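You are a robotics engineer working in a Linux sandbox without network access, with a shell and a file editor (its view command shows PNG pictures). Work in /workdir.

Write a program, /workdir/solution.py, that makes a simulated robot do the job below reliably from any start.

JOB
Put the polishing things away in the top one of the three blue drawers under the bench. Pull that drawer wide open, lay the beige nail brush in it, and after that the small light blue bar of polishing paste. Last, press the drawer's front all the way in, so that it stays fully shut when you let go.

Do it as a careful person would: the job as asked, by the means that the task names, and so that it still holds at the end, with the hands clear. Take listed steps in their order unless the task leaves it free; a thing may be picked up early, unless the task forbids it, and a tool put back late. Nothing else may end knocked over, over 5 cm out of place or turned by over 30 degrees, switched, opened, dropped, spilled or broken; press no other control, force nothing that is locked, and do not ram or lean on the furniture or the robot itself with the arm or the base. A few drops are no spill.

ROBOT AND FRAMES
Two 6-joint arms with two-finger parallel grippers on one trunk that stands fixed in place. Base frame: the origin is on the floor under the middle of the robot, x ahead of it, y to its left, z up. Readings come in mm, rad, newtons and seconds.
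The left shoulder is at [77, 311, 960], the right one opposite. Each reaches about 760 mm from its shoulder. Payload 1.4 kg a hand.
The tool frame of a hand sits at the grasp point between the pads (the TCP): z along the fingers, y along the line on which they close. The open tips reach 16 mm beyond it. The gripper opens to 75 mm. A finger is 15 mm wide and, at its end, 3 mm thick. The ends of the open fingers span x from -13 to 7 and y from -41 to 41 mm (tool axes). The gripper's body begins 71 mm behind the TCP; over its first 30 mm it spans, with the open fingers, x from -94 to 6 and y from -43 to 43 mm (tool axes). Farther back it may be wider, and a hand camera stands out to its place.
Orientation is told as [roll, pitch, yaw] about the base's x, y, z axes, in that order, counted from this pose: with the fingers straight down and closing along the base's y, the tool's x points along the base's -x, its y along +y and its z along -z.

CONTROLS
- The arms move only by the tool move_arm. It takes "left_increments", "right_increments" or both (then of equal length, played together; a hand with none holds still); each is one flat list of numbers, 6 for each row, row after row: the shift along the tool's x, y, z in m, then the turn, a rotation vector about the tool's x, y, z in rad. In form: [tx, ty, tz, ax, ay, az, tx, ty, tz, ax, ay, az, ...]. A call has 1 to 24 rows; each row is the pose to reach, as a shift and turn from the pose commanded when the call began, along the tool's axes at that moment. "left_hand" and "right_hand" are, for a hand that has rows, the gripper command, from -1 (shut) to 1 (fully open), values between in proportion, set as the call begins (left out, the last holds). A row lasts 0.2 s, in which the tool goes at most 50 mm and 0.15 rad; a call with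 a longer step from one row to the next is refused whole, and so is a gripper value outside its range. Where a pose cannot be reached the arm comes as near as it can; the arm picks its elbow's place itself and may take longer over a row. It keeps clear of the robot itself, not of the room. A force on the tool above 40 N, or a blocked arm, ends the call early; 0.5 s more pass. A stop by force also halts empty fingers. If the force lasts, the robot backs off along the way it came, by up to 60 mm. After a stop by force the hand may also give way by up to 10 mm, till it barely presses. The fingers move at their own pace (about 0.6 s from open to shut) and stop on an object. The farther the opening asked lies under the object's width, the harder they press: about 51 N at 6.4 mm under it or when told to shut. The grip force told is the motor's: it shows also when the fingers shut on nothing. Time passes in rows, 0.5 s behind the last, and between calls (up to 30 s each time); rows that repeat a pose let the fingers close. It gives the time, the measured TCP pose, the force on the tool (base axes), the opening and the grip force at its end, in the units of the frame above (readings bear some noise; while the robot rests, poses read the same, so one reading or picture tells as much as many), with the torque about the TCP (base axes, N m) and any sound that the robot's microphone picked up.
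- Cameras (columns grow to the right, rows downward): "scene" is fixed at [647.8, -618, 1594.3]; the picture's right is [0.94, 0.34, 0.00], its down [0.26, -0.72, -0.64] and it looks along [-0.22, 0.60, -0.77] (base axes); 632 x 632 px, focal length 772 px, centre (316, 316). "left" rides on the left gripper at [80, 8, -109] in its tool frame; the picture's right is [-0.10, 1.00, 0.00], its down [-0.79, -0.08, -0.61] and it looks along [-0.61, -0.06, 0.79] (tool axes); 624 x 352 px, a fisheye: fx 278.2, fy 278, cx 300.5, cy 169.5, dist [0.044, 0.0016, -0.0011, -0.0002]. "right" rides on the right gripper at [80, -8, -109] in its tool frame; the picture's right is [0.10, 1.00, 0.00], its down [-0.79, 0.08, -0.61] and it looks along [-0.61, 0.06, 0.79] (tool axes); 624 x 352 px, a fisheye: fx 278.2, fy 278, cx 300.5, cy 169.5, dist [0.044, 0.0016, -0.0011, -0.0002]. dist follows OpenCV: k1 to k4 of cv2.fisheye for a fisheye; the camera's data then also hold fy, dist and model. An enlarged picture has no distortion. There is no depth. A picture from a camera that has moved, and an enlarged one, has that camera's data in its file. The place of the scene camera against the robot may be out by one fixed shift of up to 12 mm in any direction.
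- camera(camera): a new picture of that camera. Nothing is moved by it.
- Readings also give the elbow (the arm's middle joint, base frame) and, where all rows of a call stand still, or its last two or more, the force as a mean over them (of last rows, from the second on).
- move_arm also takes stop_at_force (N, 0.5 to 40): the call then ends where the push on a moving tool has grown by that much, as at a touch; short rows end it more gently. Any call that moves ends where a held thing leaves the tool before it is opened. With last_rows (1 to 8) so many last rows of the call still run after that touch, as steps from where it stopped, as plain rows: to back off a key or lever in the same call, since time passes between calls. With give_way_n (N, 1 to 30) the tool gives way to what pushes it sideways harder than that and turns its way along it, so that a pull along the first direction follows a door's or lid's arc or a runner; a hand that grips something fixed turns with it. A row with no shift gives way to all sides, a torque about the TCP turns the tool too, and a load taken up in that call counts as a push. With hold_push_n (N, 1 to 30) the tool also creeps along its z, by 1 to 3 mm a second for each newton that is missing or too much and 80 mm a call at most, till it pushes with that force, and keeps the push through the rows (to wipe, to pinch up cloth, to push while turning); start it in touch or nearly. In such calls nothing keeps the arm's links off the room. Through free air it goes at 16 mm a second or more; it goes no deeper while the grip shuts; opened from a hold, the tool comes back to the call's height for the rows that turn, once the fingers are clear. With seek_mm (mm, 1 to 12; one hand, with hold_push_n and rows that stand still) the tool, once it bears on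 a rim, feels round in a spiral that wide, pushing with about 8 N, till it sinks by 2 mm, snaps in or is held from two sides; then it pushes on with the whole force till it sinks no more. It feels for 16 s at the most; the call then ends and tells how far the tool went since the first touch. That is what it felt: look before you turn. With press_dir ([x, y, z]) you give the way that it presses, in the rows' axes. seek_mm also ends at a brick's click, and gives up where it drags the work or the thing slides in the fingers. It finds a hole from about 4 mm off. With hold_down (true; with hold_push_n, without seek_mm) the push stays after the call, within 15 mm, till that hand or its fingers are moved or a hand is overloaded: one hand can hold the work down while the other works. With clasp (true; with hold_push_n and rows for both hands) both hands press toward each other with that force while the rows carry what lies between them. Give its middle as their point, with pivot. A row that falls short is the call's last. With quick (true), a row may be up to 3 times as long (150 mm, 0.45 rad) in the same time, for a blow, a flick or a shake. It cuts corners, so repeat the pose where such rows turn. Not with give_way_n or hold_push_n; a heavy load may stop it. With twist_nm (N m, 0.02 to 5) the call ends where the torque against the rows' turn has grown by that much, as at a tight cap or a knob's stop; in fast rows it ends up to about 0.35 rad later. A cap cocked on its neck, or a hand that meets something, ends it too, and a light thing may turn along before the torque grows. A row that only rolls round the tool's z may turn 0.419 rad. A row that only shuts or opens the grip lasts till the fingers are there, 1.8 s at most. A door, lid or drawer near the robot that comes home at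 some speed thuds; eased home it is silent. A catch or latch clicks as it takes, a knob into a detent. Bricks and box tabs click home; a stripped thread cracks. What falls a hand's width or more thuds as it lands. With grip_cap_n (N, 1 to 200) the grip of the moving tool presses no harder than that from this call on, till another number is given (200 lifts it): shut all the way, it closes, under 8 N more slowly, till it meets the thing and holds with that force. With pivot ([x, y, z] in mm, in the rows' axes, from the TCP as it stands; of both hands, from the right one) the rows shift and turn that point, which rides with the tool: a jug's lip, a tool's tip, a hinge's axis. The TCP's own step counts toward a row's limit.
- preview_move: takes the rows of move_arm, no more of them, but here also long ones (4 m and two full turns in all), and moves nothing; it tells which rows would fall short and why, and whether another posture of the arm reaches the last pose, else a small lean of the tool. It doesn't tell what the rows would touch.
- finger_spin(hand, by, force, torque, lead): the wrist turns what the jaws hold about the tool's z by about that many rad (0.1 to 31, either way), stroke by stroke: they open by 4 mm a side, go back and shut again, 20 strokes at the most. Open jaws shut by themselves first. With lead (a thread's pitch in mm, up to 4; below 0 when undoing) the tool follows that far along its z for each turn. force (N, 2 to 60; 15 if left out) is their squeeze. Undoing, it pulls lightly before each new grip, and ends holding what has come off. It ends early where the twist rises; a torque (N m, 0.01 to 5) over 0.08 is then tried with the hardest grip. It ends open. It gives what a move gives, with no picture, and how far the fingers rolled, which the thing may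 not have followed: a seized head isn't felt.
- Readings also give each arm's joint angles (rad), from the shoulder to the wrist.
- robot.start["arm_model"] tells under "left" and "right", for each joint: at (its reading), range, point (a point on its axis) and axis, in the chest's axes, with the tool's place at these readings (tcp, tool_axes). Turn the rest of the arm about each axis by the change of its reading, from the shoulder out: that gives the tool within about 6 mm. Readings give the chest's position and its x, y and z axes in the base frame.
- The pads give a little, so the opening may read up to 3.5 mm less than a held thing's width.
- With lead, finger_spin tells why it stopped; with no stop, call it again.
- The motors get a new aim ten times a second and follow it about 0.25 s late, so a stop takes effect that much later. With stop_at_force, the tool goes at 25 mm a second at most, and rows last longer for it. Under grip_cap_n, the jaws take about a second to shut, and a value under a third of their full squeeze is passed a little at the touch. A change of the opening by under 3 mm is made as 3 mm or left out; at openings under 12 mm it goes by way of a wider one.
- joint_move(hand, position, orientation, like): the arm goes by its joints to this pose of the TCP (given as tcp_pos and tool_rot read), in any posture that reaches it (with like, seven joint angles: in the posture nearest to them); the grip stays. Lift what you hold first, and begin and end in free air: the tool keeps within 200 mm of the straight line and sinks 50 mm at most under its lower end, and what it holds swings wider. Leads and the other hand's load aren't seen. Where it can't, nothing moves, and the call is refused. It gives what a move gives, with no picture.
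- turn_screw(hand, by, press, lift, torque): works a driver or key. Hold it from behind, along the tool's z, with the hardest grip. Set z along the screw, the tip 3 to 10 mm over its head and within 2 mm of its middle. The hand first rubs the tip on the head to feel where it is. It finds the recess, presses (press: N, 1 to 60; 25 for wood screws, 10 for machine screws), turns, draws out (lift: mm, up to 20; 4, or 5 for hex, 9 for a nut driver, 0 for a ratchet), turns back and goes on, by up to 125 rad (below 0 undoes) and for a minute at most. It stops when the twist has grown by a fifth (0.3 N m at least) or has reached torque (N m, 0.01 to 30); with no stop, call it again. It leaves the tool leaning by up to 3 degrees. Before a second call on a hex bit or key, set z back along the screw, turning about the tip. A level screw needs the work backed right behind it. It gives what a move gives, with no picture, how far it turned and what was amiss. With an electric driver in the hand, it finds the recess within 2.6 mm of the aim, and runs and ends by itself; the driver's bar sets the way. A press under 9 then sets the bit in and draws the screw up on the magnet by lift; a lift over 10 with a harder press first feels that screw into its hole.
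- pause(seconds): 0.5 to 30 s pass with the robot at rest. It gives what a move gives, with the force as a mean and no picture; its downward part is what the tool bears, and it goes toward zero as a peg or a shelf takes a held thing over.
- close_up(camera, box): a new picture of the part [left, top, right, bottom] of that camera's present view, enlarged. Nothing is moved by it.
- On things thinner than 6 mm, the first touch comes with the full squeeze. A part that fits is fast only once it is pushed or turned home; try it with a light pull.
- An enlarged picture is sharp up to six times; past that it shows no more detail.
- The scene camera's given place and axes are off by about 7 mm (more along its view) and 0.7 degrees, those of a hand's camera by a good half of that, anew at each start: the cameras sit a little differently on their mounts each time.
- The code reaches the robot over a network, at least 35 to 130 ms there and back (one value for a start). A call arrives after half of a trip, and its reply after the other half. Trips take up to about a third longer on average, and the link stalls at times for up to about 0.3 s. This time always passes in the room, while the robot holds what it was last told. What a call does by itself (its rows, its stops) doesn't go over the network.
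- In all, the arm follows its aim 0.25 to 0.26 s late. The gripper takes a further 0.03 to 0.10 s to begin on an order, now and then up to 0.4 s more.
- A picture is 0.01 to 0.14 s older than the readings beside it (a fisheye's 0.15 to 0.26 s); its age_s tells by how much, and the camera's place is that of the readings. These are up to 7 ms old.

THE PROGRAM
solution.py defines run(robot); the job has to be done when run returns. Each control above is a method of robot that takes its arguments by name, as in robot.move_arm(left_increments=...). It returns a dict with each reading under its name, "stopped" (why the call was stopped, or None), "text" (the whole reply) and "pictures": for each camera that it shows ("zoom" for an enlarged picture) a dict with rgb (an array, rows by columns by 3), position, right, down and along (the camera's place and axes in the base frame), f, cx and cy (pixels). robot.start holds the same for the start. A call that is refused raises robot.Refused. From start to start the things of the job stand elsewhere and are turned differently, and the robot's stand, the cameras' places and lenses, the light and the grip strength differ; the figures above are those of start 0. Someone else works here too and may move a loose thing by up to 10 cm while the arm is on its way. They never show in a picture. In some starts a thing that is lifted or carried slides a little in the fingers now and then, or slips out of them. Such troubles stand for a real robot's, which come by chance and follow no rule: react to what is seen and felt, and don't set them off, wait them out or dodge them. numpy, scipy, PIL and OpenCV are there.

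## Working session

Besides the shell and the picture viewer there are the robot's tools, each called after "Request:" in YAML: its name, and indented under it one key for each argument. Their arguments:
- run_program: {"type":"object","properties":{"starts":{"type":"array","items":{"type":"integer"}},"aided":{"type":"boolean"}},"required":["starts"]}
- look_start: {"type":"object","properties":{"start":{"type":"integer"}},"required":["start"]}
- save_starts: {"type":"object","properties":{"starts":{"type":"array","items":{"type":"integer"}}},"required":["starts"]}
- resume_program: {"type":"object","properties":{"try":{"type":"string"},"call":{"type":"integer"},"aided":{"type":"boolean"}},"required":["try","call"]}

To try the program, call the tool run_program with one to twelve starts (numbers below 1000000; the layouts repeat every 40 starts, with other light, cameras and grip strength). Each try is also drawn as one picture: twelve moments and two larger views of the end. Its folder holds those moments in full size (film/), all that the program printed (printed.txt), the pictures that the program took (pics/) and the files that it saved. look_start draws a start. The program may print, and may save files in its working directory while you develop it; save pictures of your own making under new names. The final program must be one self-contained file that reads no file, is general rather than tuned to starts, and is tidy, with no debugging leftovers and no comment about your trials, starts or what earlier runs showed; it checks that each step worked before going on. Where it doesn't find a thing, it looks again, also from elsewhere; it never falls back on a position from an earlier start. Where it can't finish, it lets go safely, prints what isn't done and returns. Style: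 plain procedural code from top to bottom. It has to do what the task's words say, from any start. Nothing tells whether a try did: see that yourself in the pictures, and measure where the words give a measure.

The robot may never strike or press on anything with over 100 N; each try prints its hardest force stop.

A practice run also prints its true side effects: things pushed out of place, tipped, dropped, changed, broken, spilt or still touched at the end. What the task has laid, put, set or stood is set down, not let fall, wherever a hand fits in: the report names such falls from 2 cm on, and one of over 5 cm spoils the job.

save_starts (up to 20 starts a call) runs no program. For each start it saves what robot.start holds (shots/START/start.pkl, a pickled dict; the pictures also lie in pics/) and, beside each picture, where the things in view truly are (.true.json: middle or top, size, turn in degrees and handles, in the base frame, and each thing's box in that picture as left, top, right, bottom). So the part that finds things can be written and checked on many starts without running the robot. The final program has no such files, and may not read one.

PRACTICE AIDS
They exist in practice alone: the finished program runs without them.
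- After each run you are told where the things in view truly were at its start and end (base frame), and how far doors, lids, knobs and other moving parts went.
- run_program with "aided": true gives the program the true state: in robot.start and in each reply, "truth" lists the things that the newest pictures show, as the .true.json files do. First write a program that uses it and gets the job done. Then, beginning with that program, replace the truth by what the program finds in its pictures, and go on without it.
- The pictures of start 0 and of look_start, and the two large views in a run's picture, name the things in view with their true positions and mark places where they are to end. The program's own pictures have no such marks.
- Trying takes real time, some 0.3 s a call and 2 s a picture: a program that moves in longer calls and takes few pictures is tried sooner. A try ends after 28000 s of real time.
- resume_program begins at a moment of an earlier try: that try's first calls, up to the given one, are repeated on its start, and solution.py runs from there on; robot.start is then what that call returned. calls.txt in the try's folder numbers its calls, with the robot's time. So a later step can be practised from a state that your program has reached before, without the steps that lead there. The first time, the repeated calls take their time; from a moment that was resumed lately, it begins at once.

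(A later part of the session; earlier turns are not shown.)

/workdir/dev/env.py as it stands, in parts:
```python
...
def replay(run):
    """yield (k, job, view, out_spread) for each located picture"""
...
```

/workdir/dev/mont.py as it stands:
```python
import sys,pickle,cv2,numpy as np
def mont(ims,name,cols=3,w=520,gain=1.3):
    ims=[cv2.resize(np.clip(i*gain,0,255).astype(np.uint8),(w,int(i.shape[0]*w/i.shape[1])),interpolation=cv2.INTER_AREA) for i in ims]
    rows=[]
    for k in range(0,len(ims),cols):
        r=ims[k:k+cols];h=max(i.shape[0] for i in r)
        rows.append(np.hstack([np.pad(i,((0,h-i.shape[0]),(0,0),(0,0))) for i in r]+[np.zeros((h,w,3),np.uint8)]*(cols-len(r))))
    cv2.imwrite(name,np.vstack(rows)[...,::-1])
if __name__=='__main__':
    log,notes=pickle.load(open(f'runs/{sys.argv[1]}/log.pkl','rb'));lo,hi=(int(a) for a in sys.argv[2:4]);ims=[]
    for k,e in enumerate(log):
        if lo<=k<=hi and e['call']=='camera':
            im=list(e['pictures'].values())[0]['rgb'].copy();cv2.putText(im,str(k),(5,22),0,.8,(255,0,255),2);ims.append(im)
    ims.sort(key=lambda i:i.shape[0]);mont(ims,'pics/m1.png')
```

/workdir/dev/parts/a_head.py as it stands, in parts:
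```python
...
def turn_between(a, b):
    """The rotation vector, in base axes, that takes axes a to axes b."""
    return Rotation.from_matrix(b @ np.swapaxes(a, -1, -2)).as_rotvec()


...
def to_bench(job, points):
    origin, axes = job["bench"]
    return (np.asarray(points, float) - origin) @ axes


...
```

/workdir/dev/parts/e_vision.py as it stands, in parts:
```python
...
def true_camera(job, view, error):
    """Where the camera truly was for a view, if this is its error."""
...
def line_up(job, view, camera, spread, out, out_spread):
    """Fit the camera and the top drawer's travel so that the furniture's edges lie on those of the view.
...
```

Request:
run_program:
  starts: [3,4,5,6,8,11,12,15,16,17,18]
  aided: true

```text
start 3: the program ran to its end; ended at 206 s after 110 calls; force stops 1, the hardest at 40 N; side effects: none; picture: runs/011_start3/film.png
truly, at the start (base frame, mm): top drawer middle [771.0, 114.0, 612.0], slid to 0.0 (shut 0.0, open 320.0); nail brush middle [583.0, 86.0, 797.0], turned -91.0 degrees; polishing paste bar middle [478.0, 296.0, 789.0], turned 67.0 degrees; tall snuffing thimble middle [735.0, 297.0, 797.0], turned -45.0 degrees
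truly, at the end (base frame, mm): top drawer middle [771.0, 114.0, 612.0], slid to -0.0 (shut 0.0, open 320.0); nail brush middle [784.0, 47.0, 596.0], turned 135.0 degrees; polishing paste bar middle [783.0, 262.0, 588.0], turned 29.0 degrees; torch head middle [361.0, 746.0, 917.0], turned -65.0 degrees; alcohol torch middle [361.0, 746.0, 844.0], turned -65.0 degrees
truly, parts that move: top drawer slides from 0 (shut) to 320 (open) mm: 0 at the start, 0 to 320 on the way, -0 at the end; middle drawer slides from 0 (shut) to 320 (open) mm: 0 at the start, 0 to 0 on the way, 0 at the end; kitchen scale tare button slides from 0 (shut) to 2 (open) mm: -0 at the start, -0 to -0 on the way, -0 at the end; tooth box lid turns from 0 (shut) to 170 (open) degrees: -0 at the start, -0 to -0 on the way, -0 at the end
!! [call 100 heard: thud]
!! [call 101 move_arm stopped: stopped in row 5 (right hand): the force on the tool passed its limit at 40 N (the readings are from after the stop); the commanded pose is now the measured one]
The nail brush and the polishing paste are in the top drawer, and it is shut. calls 111

start 4: the program ran to its end; ended at 181 s after 102 calls; force stops 0; side effects: none; picture: runs/011_start4/film.png
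truly, at the start (base frame, mm): top drawer middle [771.0, 114.0, 612.0], slid to 0.0 (shut 0.0, open 320.0); nail brush middle [634.0, 40.0, 797.0], turned 8.0 degrees; polishing paste bar middle [567.0, 211.0, 789.0], turned 83.0 degrees; torch head middle [361.0, 746.0, 917.0], turned -65.0 degrees; alcohol torch middle [361.0, 746.0, 844.0], turned -65.0 degrees; wax stick middle [520.0, 723.0, 785.0], turned -72.0 degrees; wax spatula middle [498.0, 753.0, 790.0], turned -85.0 degrees; wax stick middle [534.0, 731.0, 786.0], turned -75.0 degrees
truly, at the end (base frame, mm): top drawer middle [771.0, 114.0, 612.0], slid to -0.0 (shut 0.0, open 320.0); nail brush middle [870.0, 148.0, 596.0], turned 44.0 degrees; polishing paste bar middle [806.0, 67.0, 588.0], turned -31.0 degrees; torch head middle [361.0, 746.0, 917.0], turned -65.0 degrees; alcohol torch middle [361.0, 746.0, 844.0], turned -65.0 degrees; lower wax rim middle [363.0, 841.0, 805.0], turned 7.0 degrees
truly, parts that move: top drawer slides from 0 (shut) to 320 (open) mm: 0 at the start, 0 to 320 on the way, -0 at the end; middle drawer slides from 0 (shut) to 320 (open) mm: 0 at the start, 0 to 0 on the way, 0 at the end; kitchen scale tare button slides from 0 (shut) to 2 (open) mm: -0 at the start, -0 to -0 on the way, -0 at the end; curing box door turns from 0 (shut) to 115 (open) degrees: 0 at the start, 0 to 0 on the way, 0 at the end
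!! [call 93 heard: thud]
The nail brush and the polishing paste are in the top drawer, and it is shut. calls 103

start 5: the program ran to its end; ended at 220 s after 127 calls; force stops 4, the hardest at 45 N; side effects: none; picture: runs/011_start5/film.png
truly, at the start (base frame, mm): top drawer middle [876.0, -65.0, 612.0], slid to 0.0 (shut 0.0, open 320.0); nail brush middle [745.0, -26.0, 797.0], turned -117.0 degrees; polishing paste bar middle [780.0, 137.0, 789.0], turned -18.0 degrees
truly, at the end (base frame, mm): top drawer middle [876.0, -65.0, 612.0], slid to -0.0 (shut 0.0, open 320.0); nail brush middle [961.0, -137.0, 596.0], turned 164.0 degrees; drawer top top [910.0, -65.0, 579.0], turned -90.0 degrees; polishing paste bar middle [833.0, -95.0, 588.0], turned -76.0 degrees
truly, parts that move: top drawer slides from 0 (shut) to 320 (open) mm: 0 at the start, 0 to 318.6 on the way, -0 at the end; middle drawer slides from 0 (shut) to 320 (open) mm: 0 at the start, 0 to 0 on the way, 0 at the end; kitchen scale tare button slides from 0 (shut) to 2 (open) mm: -0 at the start, -0 to -0 on the way, -0 at the end; curing box door turns from 0 (shut) to 115 (open) degrees: 0 at the start, 0 to 0 on the way, 0 at the end
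!! [call 94 heard: thud]
!! [call 95 move_arm stopped: stopped in row 4 (right hand): the force on the tool passed its limit at 45 N (the readings are from after the stop); the commanded pose is now the measured one]
!! [call 103 move_arm stopped: stopped in row 7 (right hand): the force on the tool passed its limit at 40 N (the readings are from after the stop); the commanded pose is now the measured one]
!! [call 111 move_arm stopped: stopped in row 6 (right hand): the force on the tool passed its limit at 40 N (the readings are from after the stop); the commanded pose is now the measured one]
!! [call 119 move_arm stopped: stopped in row 6 (right hand): the force on the tool passed its limit at 40 N (the readings are from after the stop); the commanded pose is now the measured one]
Stopped: the top drawer was not seen to stay fully shut. Not done: press it shut. calls 128

start 6: the program ran to its end; ended at 233 s after 136 calls; force stops 4, the hardest at 40 N; side effects: none; picture: runs/011_start6/film.png
truly, at the start (base frame, mm): top drawer middle [771.0, 114.0, 612.0], slid to 0.0 (shut 0.0, open 320.0); nail brush middle [621.0, 219.0, 797.0], turned 2.0 degrees; polishing paste bar middle [665.0, 133.0, 789.0], turned -149.0 degrees
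truly, at the end (base frame, mm): top drawer middle [771.0, 114.0, 612.0], slid to -0.0 (shut 0.0, open 320.0); nail brush middle [768.0, 280.0, 596.0], turned 45.0 degrees; torch head middle [361.0, 746.0, 917.0], turned -65.0 degrees; alcohol torch middle [361.0, 746.0, 844.0], turned -65.0 degrees; spirit lamp middle [451.0, 826.0, 802.0], turned -45.0 degrees
truly, parts that move: top drawer slides from 0 (shut) to 320 (open) mm: 0 at the start, 0 to 320 on the way, -0 at the end; middle drawer slides from 0 (shut) to 320 (open) mm: 0 at the start, 0 to 0 on the way, 0 at the end; kitchen scale tare button slides from 0 (shut) to 2 (open) mm: -0 at the start, -0 to -0 on the way, -0 at the end; curing box door turns from 0 (shut) to 115 (open) degrees: 0 at the start, 0 to 0 on the way, 0 at the end; start button slides from 0 (shut) to 3 (open) mm: -0 at the start, -0 to -0 on the way, -0 at the end; tooth box lid turns from 0 (shut) to 170 (open) degrees: -0 at the start, -0 to -0 on the way, -0 at the end; rag wheel turns from 0 (shut) to 360 (open) degrees: 0 at the start, 0 to 0 on the way, 0 at the end; tooth box lid turns from 0 (shut) to 170 (open) degrees: -0 at the start, -0 to -0 on the way, -0 at the end
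!! [call 103 heard: thud]
!! [call 104 move_arm stopped: stopped in row 7 (right hand): the force on the tool passed its limit at 40 N (the readings are from after the stop); the commanded pose is now the measured one]
!! [call 112 move_arm stopped: stopped in row 11 (right hand): the force on the tool passed its limit at 40 N (the readings are from after the stop); the commanded pose is now the measured one]
!! [call 120 move_arm stopped: stopped in row 11 (right hand): the force on the tool passed its limit at 40 N (the readings are from after the stop); the commanded pose is now the measured one]
!! [call 128 move_arm stopped: stopped in row 10 (right hand): the force on the tool passed its limit at 40 N (the readings are from after the stop); the commanded pose is now the measured one]
Stopped: the top drawer was not seen to stay fully shut. Not done: press it shut. calls 137

start 8: the program ran to its end; ended at 209 s after 104 calls; force stops 1, the hardest at 40 N; side effects: none; picture: runs/011_start8/film.png
truly, at the start (base frame, mm): top drawer middle [771.0, 114.0, 612.0], slid to 0.0 (shut 0.0, open 320.0); nail brush middle [610.0, 57.0, 797.0], turned 39.0 degrees; polishing paste bar middle [530.0, 242.0, 789.0], turned -74.0 degrees; torch head middle [361.0, 746.0, 917.0], turned -65.0 degrees; alcohol torch middle [361.0, 746.0, 844.0], turned -65.0 degrees; wax stick middle [520.0, 723.0, 785.0], turned -72.0 degrees; wax spatula middle [498.0, 753.0, 790.0], turned -85.0 degrees; wax stick middle [533.0, 731.0, 786.0], turned -75.0 degrees; lower wax rim middle [363.0, 841.0, 805.0], turned 7.0 degrees
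truly, at the end (base frame, mm): top drawer middle [771.0, 114.0, 612.0], slid to -0.0 (shut 0.0, open 320.0); nail brush middle [876.0, 135.0, 596.0], turned 45.0 degrees; polishing paste bar middle [774.0, 250.0, 588.0], turned 29.0 degrees; torch head middle [361.0, 746.0, 917.0], turned -65.0 degrees; alcohol torch middle [361.0, 746.0, 844.0], turned -65.0 degrees; lower wax rim middle [363.0, 841.0, 805.0], turned 7.0 degrees
truly, parts that move: top drawer slides from 0 (shut) to 320 (open) mm: 0 at the start, 0 to 320 on the way, -0 at the end; middle drawer slides from 0 (shut) to 320 (open) mm: 0 at the start, 0 to 0 on the way, 0 at the end; curing box door turns from 0 (shut) to 115 (open) degrees: 0 at the start, 0 to 0 on the way, 0 at the end
!! [call 93 heard: thud]
!! [call 95 move_arm stopped: stopped in row 5 (right hand): the force on the tool passed its limit at 40 N (the readings are from after the stop); the commanded pose is now the measured one]
The nail brush and the polishing paste are in the top drawer, and it is shut. calls 105

start 11: the program ran to its end; ended at 189 s after 110 calls; force stops 0; side effects: none; picture: runs/011_start11/film.png
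truly, at the start (base frame, mm): top drawer middle [826.0, -65.0, 612.0], slid to 0.0 (shut 0.0, open 320.0); nail brush middle [746.0, 18.0, 797.0], turned 2.0 degrees; polishing paste bar middle [714.0, 233.0, 789.0], turned -4.0 degrees
truly, at the end (base frame, mm): top drawer middle [826.0, -65.0, 612.0], slid to -0.0 (shut 0.0, open 320.0); nail brush middle [777.0, -123.0, 596.0], turned -91.0 degrees; polishing paste bar middle [867.0, -125.0, 588.0], turned -45.0 degrees
truly, parts that move: top drawer slides from 0 (shut) to 320 (open) mm: 0 at the start, 0 to 313.1 on the way, -0 at the end; middle drawer slides from 0 (shut) to 320 (open) mm: 0 at the start, 0 to 0 on the way, 0 at the end; curing box door turns from 0 (shut) to 115 (open) degrees: 0 at the start, 0 to 0 on the way, 0 at the end; start button slides from 0 (shut) to 3 (open) mm: -0 at the start, -0 to -0 on the way, -0 at the end
!! [call 100 heard: thud]
The nail brush and the polishing paste are in the top drawer, and it is shut. calls 111

start 12: the program ran to its end; ended at 191 s after 110 calls; force stops 1, the hardest at 40 N; side effects: none; picture: runs/011_start12/film.png
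truly, at the start (base frame, mm): top drawer middle [826.0, -65.0, 612.0], slid to 0.0 (shut 0.0, open 320.0); nail brush middle [726.0, 40.0, 797.0], turned 121.0 degrees; polishing paste bar middle [735.0, 192.0, 789.0], turned -6.0 degrees
truly, at the end (base frame, mm): top drawer middle [826.0, -65.0, 612.0], slid to -0.0 (shut 0.0, open 320.0); drawer top top [860.0, -65.0, 579.0], turned -90.0 degrees; polishing paste bar middle [794.0, -117.0, 588.0], turned -75.0 degrees
truly, parts that move: top drawer slides from 0 (shut) to 320 (open) mm: 0 at the start, 0 to 317.2 on the way, -0 at the end; middle drawer slides from 0 (shut) to 320 (open) mm: 0 at the start, 0 to 0 on the way, 0 at the end; curing box door turns from 0 (shut) to 115 (open) degrees: 0 at the start, 0 to 0 on the way, 0 at the end; start button slides from 0 (shut) to 3 (open) mm: -0 at the start, -0 to -0 on the way, -0 at the end; kitchen scale tare button slides from 0 (shut) to 2 (open) mm: -0 at the start, -0 to -0 on the way, -0 at the end
!! [call 100 heard: thud]
!! [call 101 move_arm stopped: stopped in row 7 (right hand): the force on the tool passed its limit at 40 N (the readings are from after the stop); the commanded pose is now the measured one]
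The nail brush and the polishing paste are in the top drawer, and it is shut. calls 111

start 15: the program ran to its end; ended at 194 s after 116 calls; force stops 0; side effects: none; picture: runs/011_start15/film.png
truly, at the start (base frame, mm): top drawer middle [776.0, -65.0, 612.0], slid to 0.0 (shut 0.0, open 320.0); nail brush middle [671.0, -57.0, 797.0], turned 22.0 degrees; polishing paste bar middle [723.0, 89.0, 789.0], turned 15.0 degrees
truly, at the end (base frame, mm): top drawer middle [776.0, -65.0, 612.0], slid to -0.0 (shut 0.0, open 320.0)
truly, parts that move: top drawer slides from 0 (shut) to 320 (open) mm: 0 at the start, 0 to 316.1 on the way, -0 at the end; middle drawer slides from 0 (shut) to 320 (open) mm: 0 at the start, 0 to 0 on the way, 0 at the end; kitchen scale tare button slides from 0 (shut) to 2 (open) mm: -0 at the start, -0 to -0 on the way, -0 at the end; curing box door turns from 0 (shut) to 115 (open) degrees: 0 at the start, 0 to 0 on the way, 0 at the end; start button slides from 0 (shut) to 3 (open) mm: -0 at the start, -0 to -0 on the way, -0 at the end
!! [call 105 heard: thud]
The nail brush and the polishing paste are in the top drawer, and it is shut. calls 117

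start 16: the program ran to its end; ended at 216 s after 116 calls; force stops 0; side effects: none; picture: runs/011_start16/film.png
truly, at the start (base frame, mm): top drawer middle [609.0, -630.0, 612.0], slid to 0.0 (shut 0.0, open 320.0); nail brush middle [653.0, -548.0, 797.0], turned -56.0 degrees; polishing paste bar middle [779.0, -309.0, 789.0], turned -17.0 degrees
truly, at the end (base frame, mm): top drawer middle [609.0, -630.0, 612.0], slid to -0.0 (shut 0.0, open 320.0); nail brush middle [620.0, -742.0, 596.0], turned -38.0 degrees; polishing paste bar middle [557.0, -670.0, 588.0], turned -120.0 degrees
truly, parts that move: top drawer slides from 0 (shut) to 320 (open) mm: 0 at the start, 0 to 320 on the way, -0 at the end; middle drawer slides from 0 (shut) to 320 (open) mm: 0 at the start, 0 to 0 on the way, 0 at the end; kitchen scale tare button slides from 0 (shut) to 2 (open) mm: -0 at the start, -0 to -0 on the way, -0 at the end; curing box door turns from 0 (shut) to 115 (open) degrees: 0 at the start, 0 to 0 on the way, 0 at the end; start button slides from 0 (shut) to 3 (open) mm: -0 at the start, -0 to -0 on the way, -0 at the end
!! [call 105 heard: thud]
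The nail brush and the polishing paste are in the top drawer, and it is shut. calls 117

start 17: the program ran to its end; ended at 239 s after 123 calls; force stops 0; side effects: none; picture: runs/011_start17/film.png
truly, at the start (base frame, mm): top drawer middle [701.0, 184.0, 612.0], slid to 0.0 (shut 0.0, open 320.0); nail brush middle [626.0, 161.0, 797.0], turned 153.0 degrees; polishing paste bar middle [557.0, 274.0, 789.0], turned 84.0 degrees; tall snuffing thimble middle [665.0, 368.0, 797.0], turned -45.0 degrees; hot rim plate middle [639.0, 450.0, 789.0], turned -42.0 degrees
truly, at the end (base frame, mm): top drawer middle [701.0, 184.0, 612.0], slid to -0.0 (shut 0.0, open 320.0); nail brush middle [708.0, 104.0, 596.0], turned 119.0 degrees; polishing paste bar middle [771.0, 154.0, 588.0], turned -16.0 degrees; torch head middle [290.0, 816.0, 917.0], turned -65.0 degrees; alcohol torch middle [290.0, 816.0, 844.0], turned -65.0 degrees
truly, parts that move: top drawer slides from 0 (shut) to 320 (open) mm: 0 at the start, 0 to 319.7 on the way, -0 at the end; middle drawer slides from 0 (shut) to 320 (open) mm: 0 at the start, 0 to 0 on the way, 0 at the end; curing box door turns from 0 (shut) to 115 (open) degrees: 0 at the start, 0 to 0 on the way, 0 at the end; start button slides from 0 (shut) to 3 (open) mm: -0 at the start, -0 to -0 on the way, -0 at the end; rag wheel turns from 0 (shut) to 360 (open) degrees: -0 at the start, -0 to -0 on the way, -0 at the end; lathe switch turns from 0 (shut) to 44 (open) degrees: -0 at the start, -0 to -0 on the way, -0 at the end
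!! [call 114 heard: thud]
The nail brush and the polishing paste are in the top drawer, and it is shut. calls 124

start 18: the program ran to its end; ended at 192 s after 103 calls; force stops 0; side effects: none; picture: runs/011_start18/film.png
truly, at the start (base frame, mm): top drawer middle [776.0, -65.0, 612.0], slid to 0.0 (shut 0.0, open 320.0); nail brush middle [691.0, -36.0, 797.0], turned 69.0 degrees; polishing paste bar middle [651.0, 216.0, 789.0], turned 176.0 degrees
truly, at the end (base frame, mm): top drawer middle [776.0, -65.0, 612.0], slid to -0.0 (shut 0.0, open 320.0)
truly, parts that move: top drawer slides from 0 (shut) to 320 (open) mm: 0 at the start, 0 to 314.6 on the way, -0 at the end; middle drawer slides from 0 (shut) to 320 (open) mm: 0 at the start, 0 to 0 on the way, 0 at the end; kitchen scale tare button slides from 0 (shut) to 2 (open) mm: -0 at the start, -0 to -0 on the way, -0 at the end; start button slides from 0 (shut) to 3 (open) mm: -0 at the start, -0 to -0 on the way, -0 at the end; curing box door turns from 0 (shut) to 115 (open) degrees: 0 at the start, 0 to 0 on the way, 0 at the end
!! [call 92 heard: thud]
The nail brush and the polishing paste are in the top drawer, and it is shut. calls 104
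```

```bash
cd /workdir; for s in 3 5 6 8 12 4; do echo "== $s"; awk '/slide/{n++} n>=3' runs/011_start$s/debug.txt | cut -c1-200 | grep -v '^!!' | head -42; done
```

```text
== 3
 90 slide left [115. 645.  20.   1.] [-15.  30.  65.  92.] gap 12.0 spare 22.0
 90 slide right [115. 645.  20.  -1.] [ 0. 30. 35. 65.] gap 25.0 spare 42.0
 98 bear [ -1.2 110.7 632.3] [-8.2  0.1  5.2] 22.7
 99 bear [  5.  110.6 633.5] [-5.7 -0.4  4.9] 16.2
100 bear [ 19.3 110.5 648.7] [-5.1 -0.3  5.6] 0.2
101 pressed [ 20.6 109.4 643.9] [-0.4  0.9 -0.5] -0.0
104 votes 0.0 [14, 8, 0, 1, 0, 0, 0, 0, 0, 0, 0, 0, 0, 0, 0, 0, 0, 0, 0, 0, 0, 0, 0, 0, 0, 0, 0, 0, 0, 0, 0, 0, 0, 0, 0, 0, 0, 0, 0, 0, 0]
104 locate right True [  2.5  90.  101.   14.   15.   -2.6   1.2]
The nail brush and the polishing paste are in the top drawer, and it is shut.
== 5
 86 slide left [115. 645.  20.   1.] [-30.  30.  35.  65.] gap 18.0 spare 5.0
 86 slide right [-115.  645.   20.    1.] [ 0. 30. 35. 65.] gap 25.0 spare 28.0
 92 bear [  -1.3 -114.4  630.9] [-8.8 -0.6  5. ] 21.9
 93 bear [   8.1 -113.8  634.8] [-6.8  0.2  3.7] 11.7
 94 bear [  20.2 -112.2  649.5] [-8.4 -1.2  5.1] -0.0
 95 pressed [  20.1 -111.   644.9] [-1.6  0.6  1.1] -0.0
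 98 votes 0.0 [19, 12, 11, 12, 6, 0, 0, 0, 0, 0, 0, 0, 0, 0, 0, 0, 0, 0, 0, 0, 0, 0, 0, 0, 0, 0, 0, 0, 0, 0, 0, 0, 0, 0, 0, 0, 0, 0, 0, 0, 0]
 98 locate right True [ 2.6 72.  85.  11.  14.   4.6  2.3]
102 bear [  13.  -114.5  651.7] [-9.6  0.2  7.4] -0.0
103 pressed [  19.7 -112.7  647.1] [0.5 0.3 0. ] -0.0
106 votes 0.0 [19, 12, 11, 11, 11, 3, 0, 0, 0, 0, 0, 0, 0, 0, 0, 0, 0, 0, 0, 0, 0, 0, 0, 0, 0, 0, 0, 0, 0, 0, 0, 0, 0, 0, 0, 0, 0, 0, 0, 0, 0]
106 locate right True [ 1.4 76.  86.  12.  15.   7.4  3.6]
110 bear [  12.4 -114.1  652.6] [-6.9 -0.6  4.5] -0.0
111 pressed [  19.6 -113.4  649.5] [-1.  -1.3  0. ] -0.0
114 votes 0.0 [19, 14, 12, 11, 11, 9, 1, 0, 0, 0, 0, 0, 0, 0, 0, 0, 0, 0, 0, 0, 0, 0, 0, 0, 0, 0, 0, 0, 0, 0, 0, 0, 0, 0, 0, 0, 0, 0, 0, 0, 0]
114 locate right True [ 1.  76.  86.  11.  15.   7.3  3. ]
118 bear [  11.9 -114.   651.5] [-9.5 -1.2  7.7] -0.0
119 pressed [  19.6 -112.4  649.3] [-2.5 -1.2  1.3] -0.0
122 votes 0.0 [18, 13, 12, 14, 12, 8, 2, 0, 0, 0, 0, 0, 0, 0, 0, 0, 0, 0, 0, 0, 0, 0, 0, 0, 0, 0, 0, 0, 0, 0, 0, 0, 0, 0, 0, 0, 0, 0, 0, 0, 0]
122 locate right True [ 0.6 73.  87.  11.  15.   6.4  3.2]
Stopped: the top drawer was not seen to stay fully shut. Not done: press it shut.
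== 6
 95 slide left [115. 645.  20.   1.] [-15.  30.  50.  92.] gap 12.0 spare 30.0
 95 slide right [115. 645.  20.   1.] [ 0. 20. 35. 65.] gap 25.0 spare 43.0
101 bear [  0.2 114.4 632. ] [-9.3  1.1  5.2] 22.3
102 bear [  8.1 113.2 636.3] [-5.4  1.   3. ] 10.5
103 bear [ 20.1 111.7 649.1] [-8.3  2.2  7.3] 0.2
104 pressed [ 20.1 111.8 636.4] [-2.8  0.4  1.7] -0.0
107 votes 0.0 [13, 12, 10, 11, 11, 11, 9, 3, 0, 0, 0, 0, 0, 0, 0, 0, 0, 0, 0, 0, 0, 0, 0, 0, 0, 0, 0, 0, 0, 0, 0, 0, 0, 0, 0, 0, 0, 0, 0, 0, 0]
107 locate right True [  2.3  97.  133.   12.   13.    3.4   7.7]
111 bear [ 15.2 109.3 654. ] [-4.9 -0.5  4.6] -0.0
112 pressed [ 20.  110.7 641.7] [ 3.4 -0.3 -3.6] -0.0
115 votes 0.0 [14, 13, 13, 12, 11, 10, 8, 2, 0, 0, 0, 0, 0, 0, 0, 0, 0, 0, 0, 0, 0, 0, 0, 0, 0, 0, 0, 0, 0, 0, 0, 0, 0, 0, 0, 0, 0, 0, 0, 0, 0]
115 locate right True [  1.2  84.  126.   14.   14.    4.3   7.2]
119 bear [ 13.8 108.9 653.3] [-4.8  1.3  4.3] -0.0
120 pressed [ 18.6 109.4 635.6] [ 3.3 -1.4 -1.6] -0.0
123 votes 0.0 [14, 12, 13, 12, 12, 11, 10, 9, 8, 1, 0, 0, 0, 0, 0, 0, 0, 0, 1, 0, 0, 0, 0, 0, 0, 0, 0, 0, 0, 0, 0, 0, 0, 0, 0, 0, 0, 0, 0, 0, 0]
123 locate right True [  0.9  87.  128.   14.   14.    5.4   7. ]
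127 bear [ 14.4 108.2 654.9] [-5.4  0.8  5.1] -0.0
128 pressed [ 20.3 109.  643.4] [ 3.2 -0.7 -3.7] -0.0
131 votes 0.0 [14, 13, 12, 11, 10, 11, 10, 10, 7, 3, 0, 0, 0, 0, 0, 0, 0, 0, 0, 0, 0, 0, 0, 0, 0, 0, 0, 0, 0, 0, 0, 0, 0, 0, 0, 0, 0, 0, 0, 0, 0]
131 locate right True [  0.6  86.  124.   12.   13.    6.    8.8]
Stopped: the top drawer was not seen to stay fully shut. Not done: press it shut.
== 8
 84 slide left [115. 645.  20.   1.] [-15.  30.  50.  92.] gap 12.0 spare 29.0
 84 slide right [115. 645.  20.  -1.] [ 0. 30. 35. 65.] gap 25.0 spare 34.0
 92 bear [ -0.6 113.9 632.9] [-9.3  0.8  4.3] 22.0
 93 bear [  9.9 113.5 638.5] [-3. -0.  2.] 0.2
 94 bear [ 20.9 112.4 649.9] [-10.5   0.7   6.5] -0.0
 95 pressed [ 18.  110.6 641.3] [-4.1  0.7  2.7] -0.0
 98 votes 0.0 [17, 0, 0, 0, 0, 0, 0, 0, 0, 0, 0, 0, 0, 0, 0, 0, 0, 0, 0, 0, 0, 0, 0, 0, 0, 0, 0, 0, 0, 0, 0, 0, 0, 0, 0, 0, 0, 0, 0, 0, 0]
 98 locate right True [  1.1  89.  103.   14.   14.   -1.4   1.2]
The nail brush and the polishing paste are in the top drawer, and it is shut.
== 12
 93 slide left [115. 645.  20.   1.] [-15.  20.  20.  65.] gap 24.0 spare 22.0
 93 slide right [-115.  645.   20.   -1.] [ 0. 20. 35. 65.] gap 25.0 spare 47.0
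 99 bear [  -0.6 -119.   632.5] [-8.4 -1.9  6.7] 19.9
100 bear [  12.  -115.7  642. ] [-1.5  0.5  1.9] 0.1
101 pressed [  18.2 -114.2  641.8] [-2.6 -1.2  1.9] -0.0
104 votes 0.0 [15, 15, 14, 14, 14, 13, 12, 12, 11, 10, 7, 0, 0, 0, 0, 0, 0, 0, 0, 0, 0, 0, 0, 0, 0, 0, 0, 0, 0, 0, 0, 0, 0, 0, 0, 0, 0, 0, 0, 0, 0]
104 locate right True [  1.3 120.  143.   15.   15.   -1.7   8.6]
The nail brush and the polishing paste are in the top drawer, and it is shut.
== 4
 87 slide left [115. 645.  20.   1.] [-15.  30.  50.  92.] gap 12.0 spare 27.0
 87 slide right [115. 645.  20.   1.] [15. 30. 35. 35.] gap 28.0 spare 27.0
 93 bear [ 11.6 113.4 652.7] [-7.7  1.2  5.1] 0.2
 94 pressed [ 18.9 108.3 653.5] [-24.6   2.2  15.9] -0.0
 97 votes 0.0 [12, 12, 0, 2, 0, 0, 0, 0, 0, 0, 0, 0, 0, 0, 0, 0, 0, 0, 0, 0, 0, 0, 2, 0, 0, 0, 0, 0, 0, 0, 0, 0, 0, 0, 0, 0, 0, 0, 0, 0, 0]
 97 locate right True [  2.7 127.  138.   12.   12.   -3.4   1.8]
The nail brush and the polishing paste are in the top drawer, and it is shut.
```

```bash
cd /workdir; cat dev/env.py | head -70
```

```text
import sys,time,pickle,glob,os,types;sys.path.insert(0,'/workdir/dev')
import vis,plot
for _f in sorted(glob.glob('/workdir/dev/parts/*.py')): exec(compile(open(_f).read(),_f,'exec'))
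np.set_printoptions(precision=1,suppress=True,linewidth=200)
def fake(start): return types.SimpleNamespace(start=start)
from mont import mont
def overlay(job,v,out):
    im=v['rgb'].copy();cam=v['camera'];m=furniture_marks(to_bench(job,cam[0]),out)
    f,px,ac,iv=find_marks(job,v,cam,m,4);P=project(v,cam,from_bench(job,m[0]));ok=f&(np.abs(((P-px)*ac).sum(1))<1.5)
    for p,a,b in zip(P,ok,iv):
        if b: cv2.circle(im,(int(p[0]),int(p[1])),2,(0,255,0) if a else (255,0,0),-1)
    return im
def replay(run):
    """yield (k, job, view, out_spread) for each located picture"""
    log,notes=pickle.load(open(f'/workdir/runs/{run}/log.pkl','rb'))
    for n in notes:
        if n['kind']!='locate': continue
        k=n['at'];job=dict(n['job']);job['reading']=[e for e in log[:k] if 'left_tcp_pos' in e][-1]
        keep=dict(job['mount shift']);job['mount votes']={h:0. for h in HANDS}
        global learn_mount
        lm=learn_mount;learn_mount=lambda *a:None
        v=make_view(job,n['eye'],log[k]['pictures'][n['eye']]);learn_mount=lm
        v['truth']={t['name']:t for t in log[k].get('truth',[])};v['log']=log
        yield k,job,v,n['out_spread']
NAME={BRUSH:'nail brush',PASTE:'polishing paste bar'}
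def thing_error(job,th,name,p):
    o,B=vis.bench(th);t=th[NAME[name]];c=from_bench(job,(np.array(t['centre'])-o)@B)-[0,0,SIZE[name][2]/2]
    yaw=np.radians(t['yaw'])+turn_between(B,job['bench'][1])[2]
    return np.r_[(p[:3]-c)@job['bench'][1],(np.degrees(p[3]-yaw)+90)%180-90]
def draw_thing(im,v,name,p):
    P=project(v,v['camera'],p[:3]+coloured_part(name)@about('z',p[3]).T);cv2.polylines(im,[cv2.convexHull((P*8-4).astype(np.int32))],True,(255,0,0),1,cv2.LINE_AA,3);return P.mean(0)
VERBOSE=[False]
def DEBUG(*a):
    if VERBOSE[0]: print(*a)
def OUT(job): return ''
def TRUTH(*a): return ''
def job_at(run,k):
    log,notes=pickle.load(open(f'/workdir/runs/{run}/log.pkl','rb'))
    job=dict([n for n in notes if n['kind']=='locate' and n['at']<=k][-1]['job']);job['reading']=[e for e in log[:k+1] if 'left_tcp_pos' in e][-1];job['mount votes']={h:0. for h in HANDS}
    return job,log
def closest(job,hand,pose=None,n=3,skip=0):
    pose=pose or true_pose(job,hand);q,sp=motor_angles(job,hand,pose);c,r=robot_balls(hand,pose,q,opening_of(job,hand));cb=to_bench(job,c)
    G=[(round(float(g)),'ball%d'%i,'box%d'%j,cb[i].round()) for j,b in enumerate(furniture_boxes(job['out'])) for i,g in enumerate(gaps_to_boxes(cb,r,[b])) if i>=skip]
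    G+=[(round(float(g)),'ball%d'%i,'own%d'%j,c[i].round()) for j,b in enumerate(own_boxes(hand)) for i,g in enumerate(gaps_to_boxes(c,r,[b]))]
    return sorted(G,key=lambda g:g[0])[:n],round(float(sp))
```

```bash
cd /workdir; cat > dev/t18.py <<'E'
exec(open('/workdir/dev/env.py').read())
# how well does each early view tell the drawer's travel (truly 0)?
for run in sorted(glob.glob('runs/011_start*')):
    run=os.path.basename(run);rows=[]
    for k,job,v,osp in replay(run):
        if job['out']>0 or k>30: break
        if v['eye']=='scene' and k>3: continue
        eye=v['eye'];error,doubt=job['error'][eye],job['doubt'][eye]
        camera=true_camera(job,v,error)
        others=[true_camera(job,v,error+1e-5*s) for s in np.eye(len(error))]
        slope=np.array([np.r_[p-camera[0],turn_between(camera[1],a)] for p,a in others]).T/1e-5
        spread=np.linalg.cholesky(slope@doubt@slope.T+np.diag([1.7,1.7,1.7,.006,.006,.006])**2)
        x,cov,kind,mv,ag=line_up(job,v,camera,spread,0.,12.)
        c=to_bench(job,camera[0])
        rows.append('%s[%d,%d,%d] %.1f(%.1f)'%(eye[0],*c,12*x[6],12*cov[6,6]**.5))
    print(run[4:],' '.join(rows))
E
python3 dev/t18.py
```

```text
start11 s[-216,-584,1577] -0.0(0.7) l[-204,137,797] -1.0(0.9) l[-295,-91,801] -4.5(1.3) l[-251,36,871] -1.2(0.6) r[-202,135,801] -1.3(1.0) r[-202,-136,791] -1.3(0.9) r[-183,-32,864] 0.8(0.5) r[-147,-81,734] -0.5(0.7)
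start12 s[-500,-642,1431] -0.8(0.6) l[-194,134,803] -1.1(1.2) l[-247,-29,777] -0.5(1.3) l[-244,38,873] -0.6(0.6) r[-220,97,810] -2.4(1.4) r[-202,-136,799] -1.6(1.0) r[-204,0,854] -0.3(0.6) r[-152,-70,748] -0.2(0.7)
start15 s[-159,-633,1556] -5.1(2.0) l[-206,140,803] -0.5(1.0) l[-249,-75,778] -0.9(1.2) l[-212,32,836] -0.9(0.6) r[-206,142,803] -0.7(1.1) r[-211,-138,794] -1.2(0.9) r[-172,1,889] 0.4(0.4) r[-153,-81,746] -0.4(0.7)
start16 s[-447,604,1575] -0.5(0.8) l[-320,218,843] -2.6(1.2) l[-459,173,890] -3.4(1.2) l[-376,276,940] -1.7(1.0) r[-195,140,801] -1.7(1.2) r[-203,-133,796] -2.0(0.9) r[-164,3,882] 0.1(0.4) r[-158,-29,746] -0.1(0.7)
start17 s[-542,-486,1515] -1.1(0.6) l[-189,136,802] 1.0(1.0) l[-232,13,804] -0.0(1.0) l[-176,31,853] -0.4(0.5) r[-198,140,804] 0.3(1.0) r[-202,-134,803] -0.4(0.9) r[-185,1,868] 0.7(0.5) r[-168,31,730] -1.0(0.9)
start18 s[-308,-565,1592] -0.8(0.7) l[-203,143,804] -0.4(0.9) l[-239,-64,806] -1.0(0.9) l[-216,3,837] -0.9(0.6) r[-196,136,807] -0.6(1.1) r[-201,-132,796] -2.0(1.0) r[-184,2,868] 0.5(0.5) r[-152,-76,735] 0.3(0.7)
start3 s[-633,-665,1801] -1.0(0.7) l[-207,143,805] -0.4(0.9) l[-258,97,751] 0.4(1.7) l[-249,130,854] -1.1(0.7) r[-203,136,806] -1.5(1.1) r[-220,-103,805] -3.4(0.9) r[-208,-3,839] -1.3(0.6) r[-158,75,733] -0.6(0.9)
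start4 s[-760,-371,1365] -1.4(0.5) l[-199,141,805] -0.5(0.9) l[-290,110,804] -2.4(1.5) l[-244,130,852] -1.2(0.7) r[-208,136,805] -1.1(0.8) r[-199,-142,806] -3.6(1.0) r[-189,-5,865] -0.5(0.5) r[-164,82,718] 0.7(1.0)
start5 s[-168,-633,1573] 0.0(12.0) l[-195,137,801] 0.0(1.1) l[-300,-31,800] -1.6(1.2) l[-266,46,842] -2.2(0.7) r[-232,66,808] -0.3(1.0) r[-203,-135,796] -0.9(0.9) r[-248,-2,887] -0.8(0.6) r[-99,-151,717] -0.7(0.7)
start6 s[-1092,-341,1529] -1.6(0.7) l[-196,133,807] -2.0(1.1) l[-285,106,804] -2.4(1.6) l[-238,125,849] -1.2(0.7) r[-197,133,802] -2.0(1.2) r[-215,-100,802] -3.4(1.0) r[-205,0,833] -1.4(0.6) r[-154,74,729] -0.1(0.8)
start8 s[-718,-522,1838] -2.3(0.7) l[-191,138,810] -0.2(1.1) l[-281,111,809] 0.2(1.3) l[-233,128,849] -1.0(0.7) r[-204,143,806] -0.8(1.1) r[-207,-138,810] -2.9(0.9) r[-215,3,843] -1.4(0.6) r[-161,82,739] -0.3(0.8)
```

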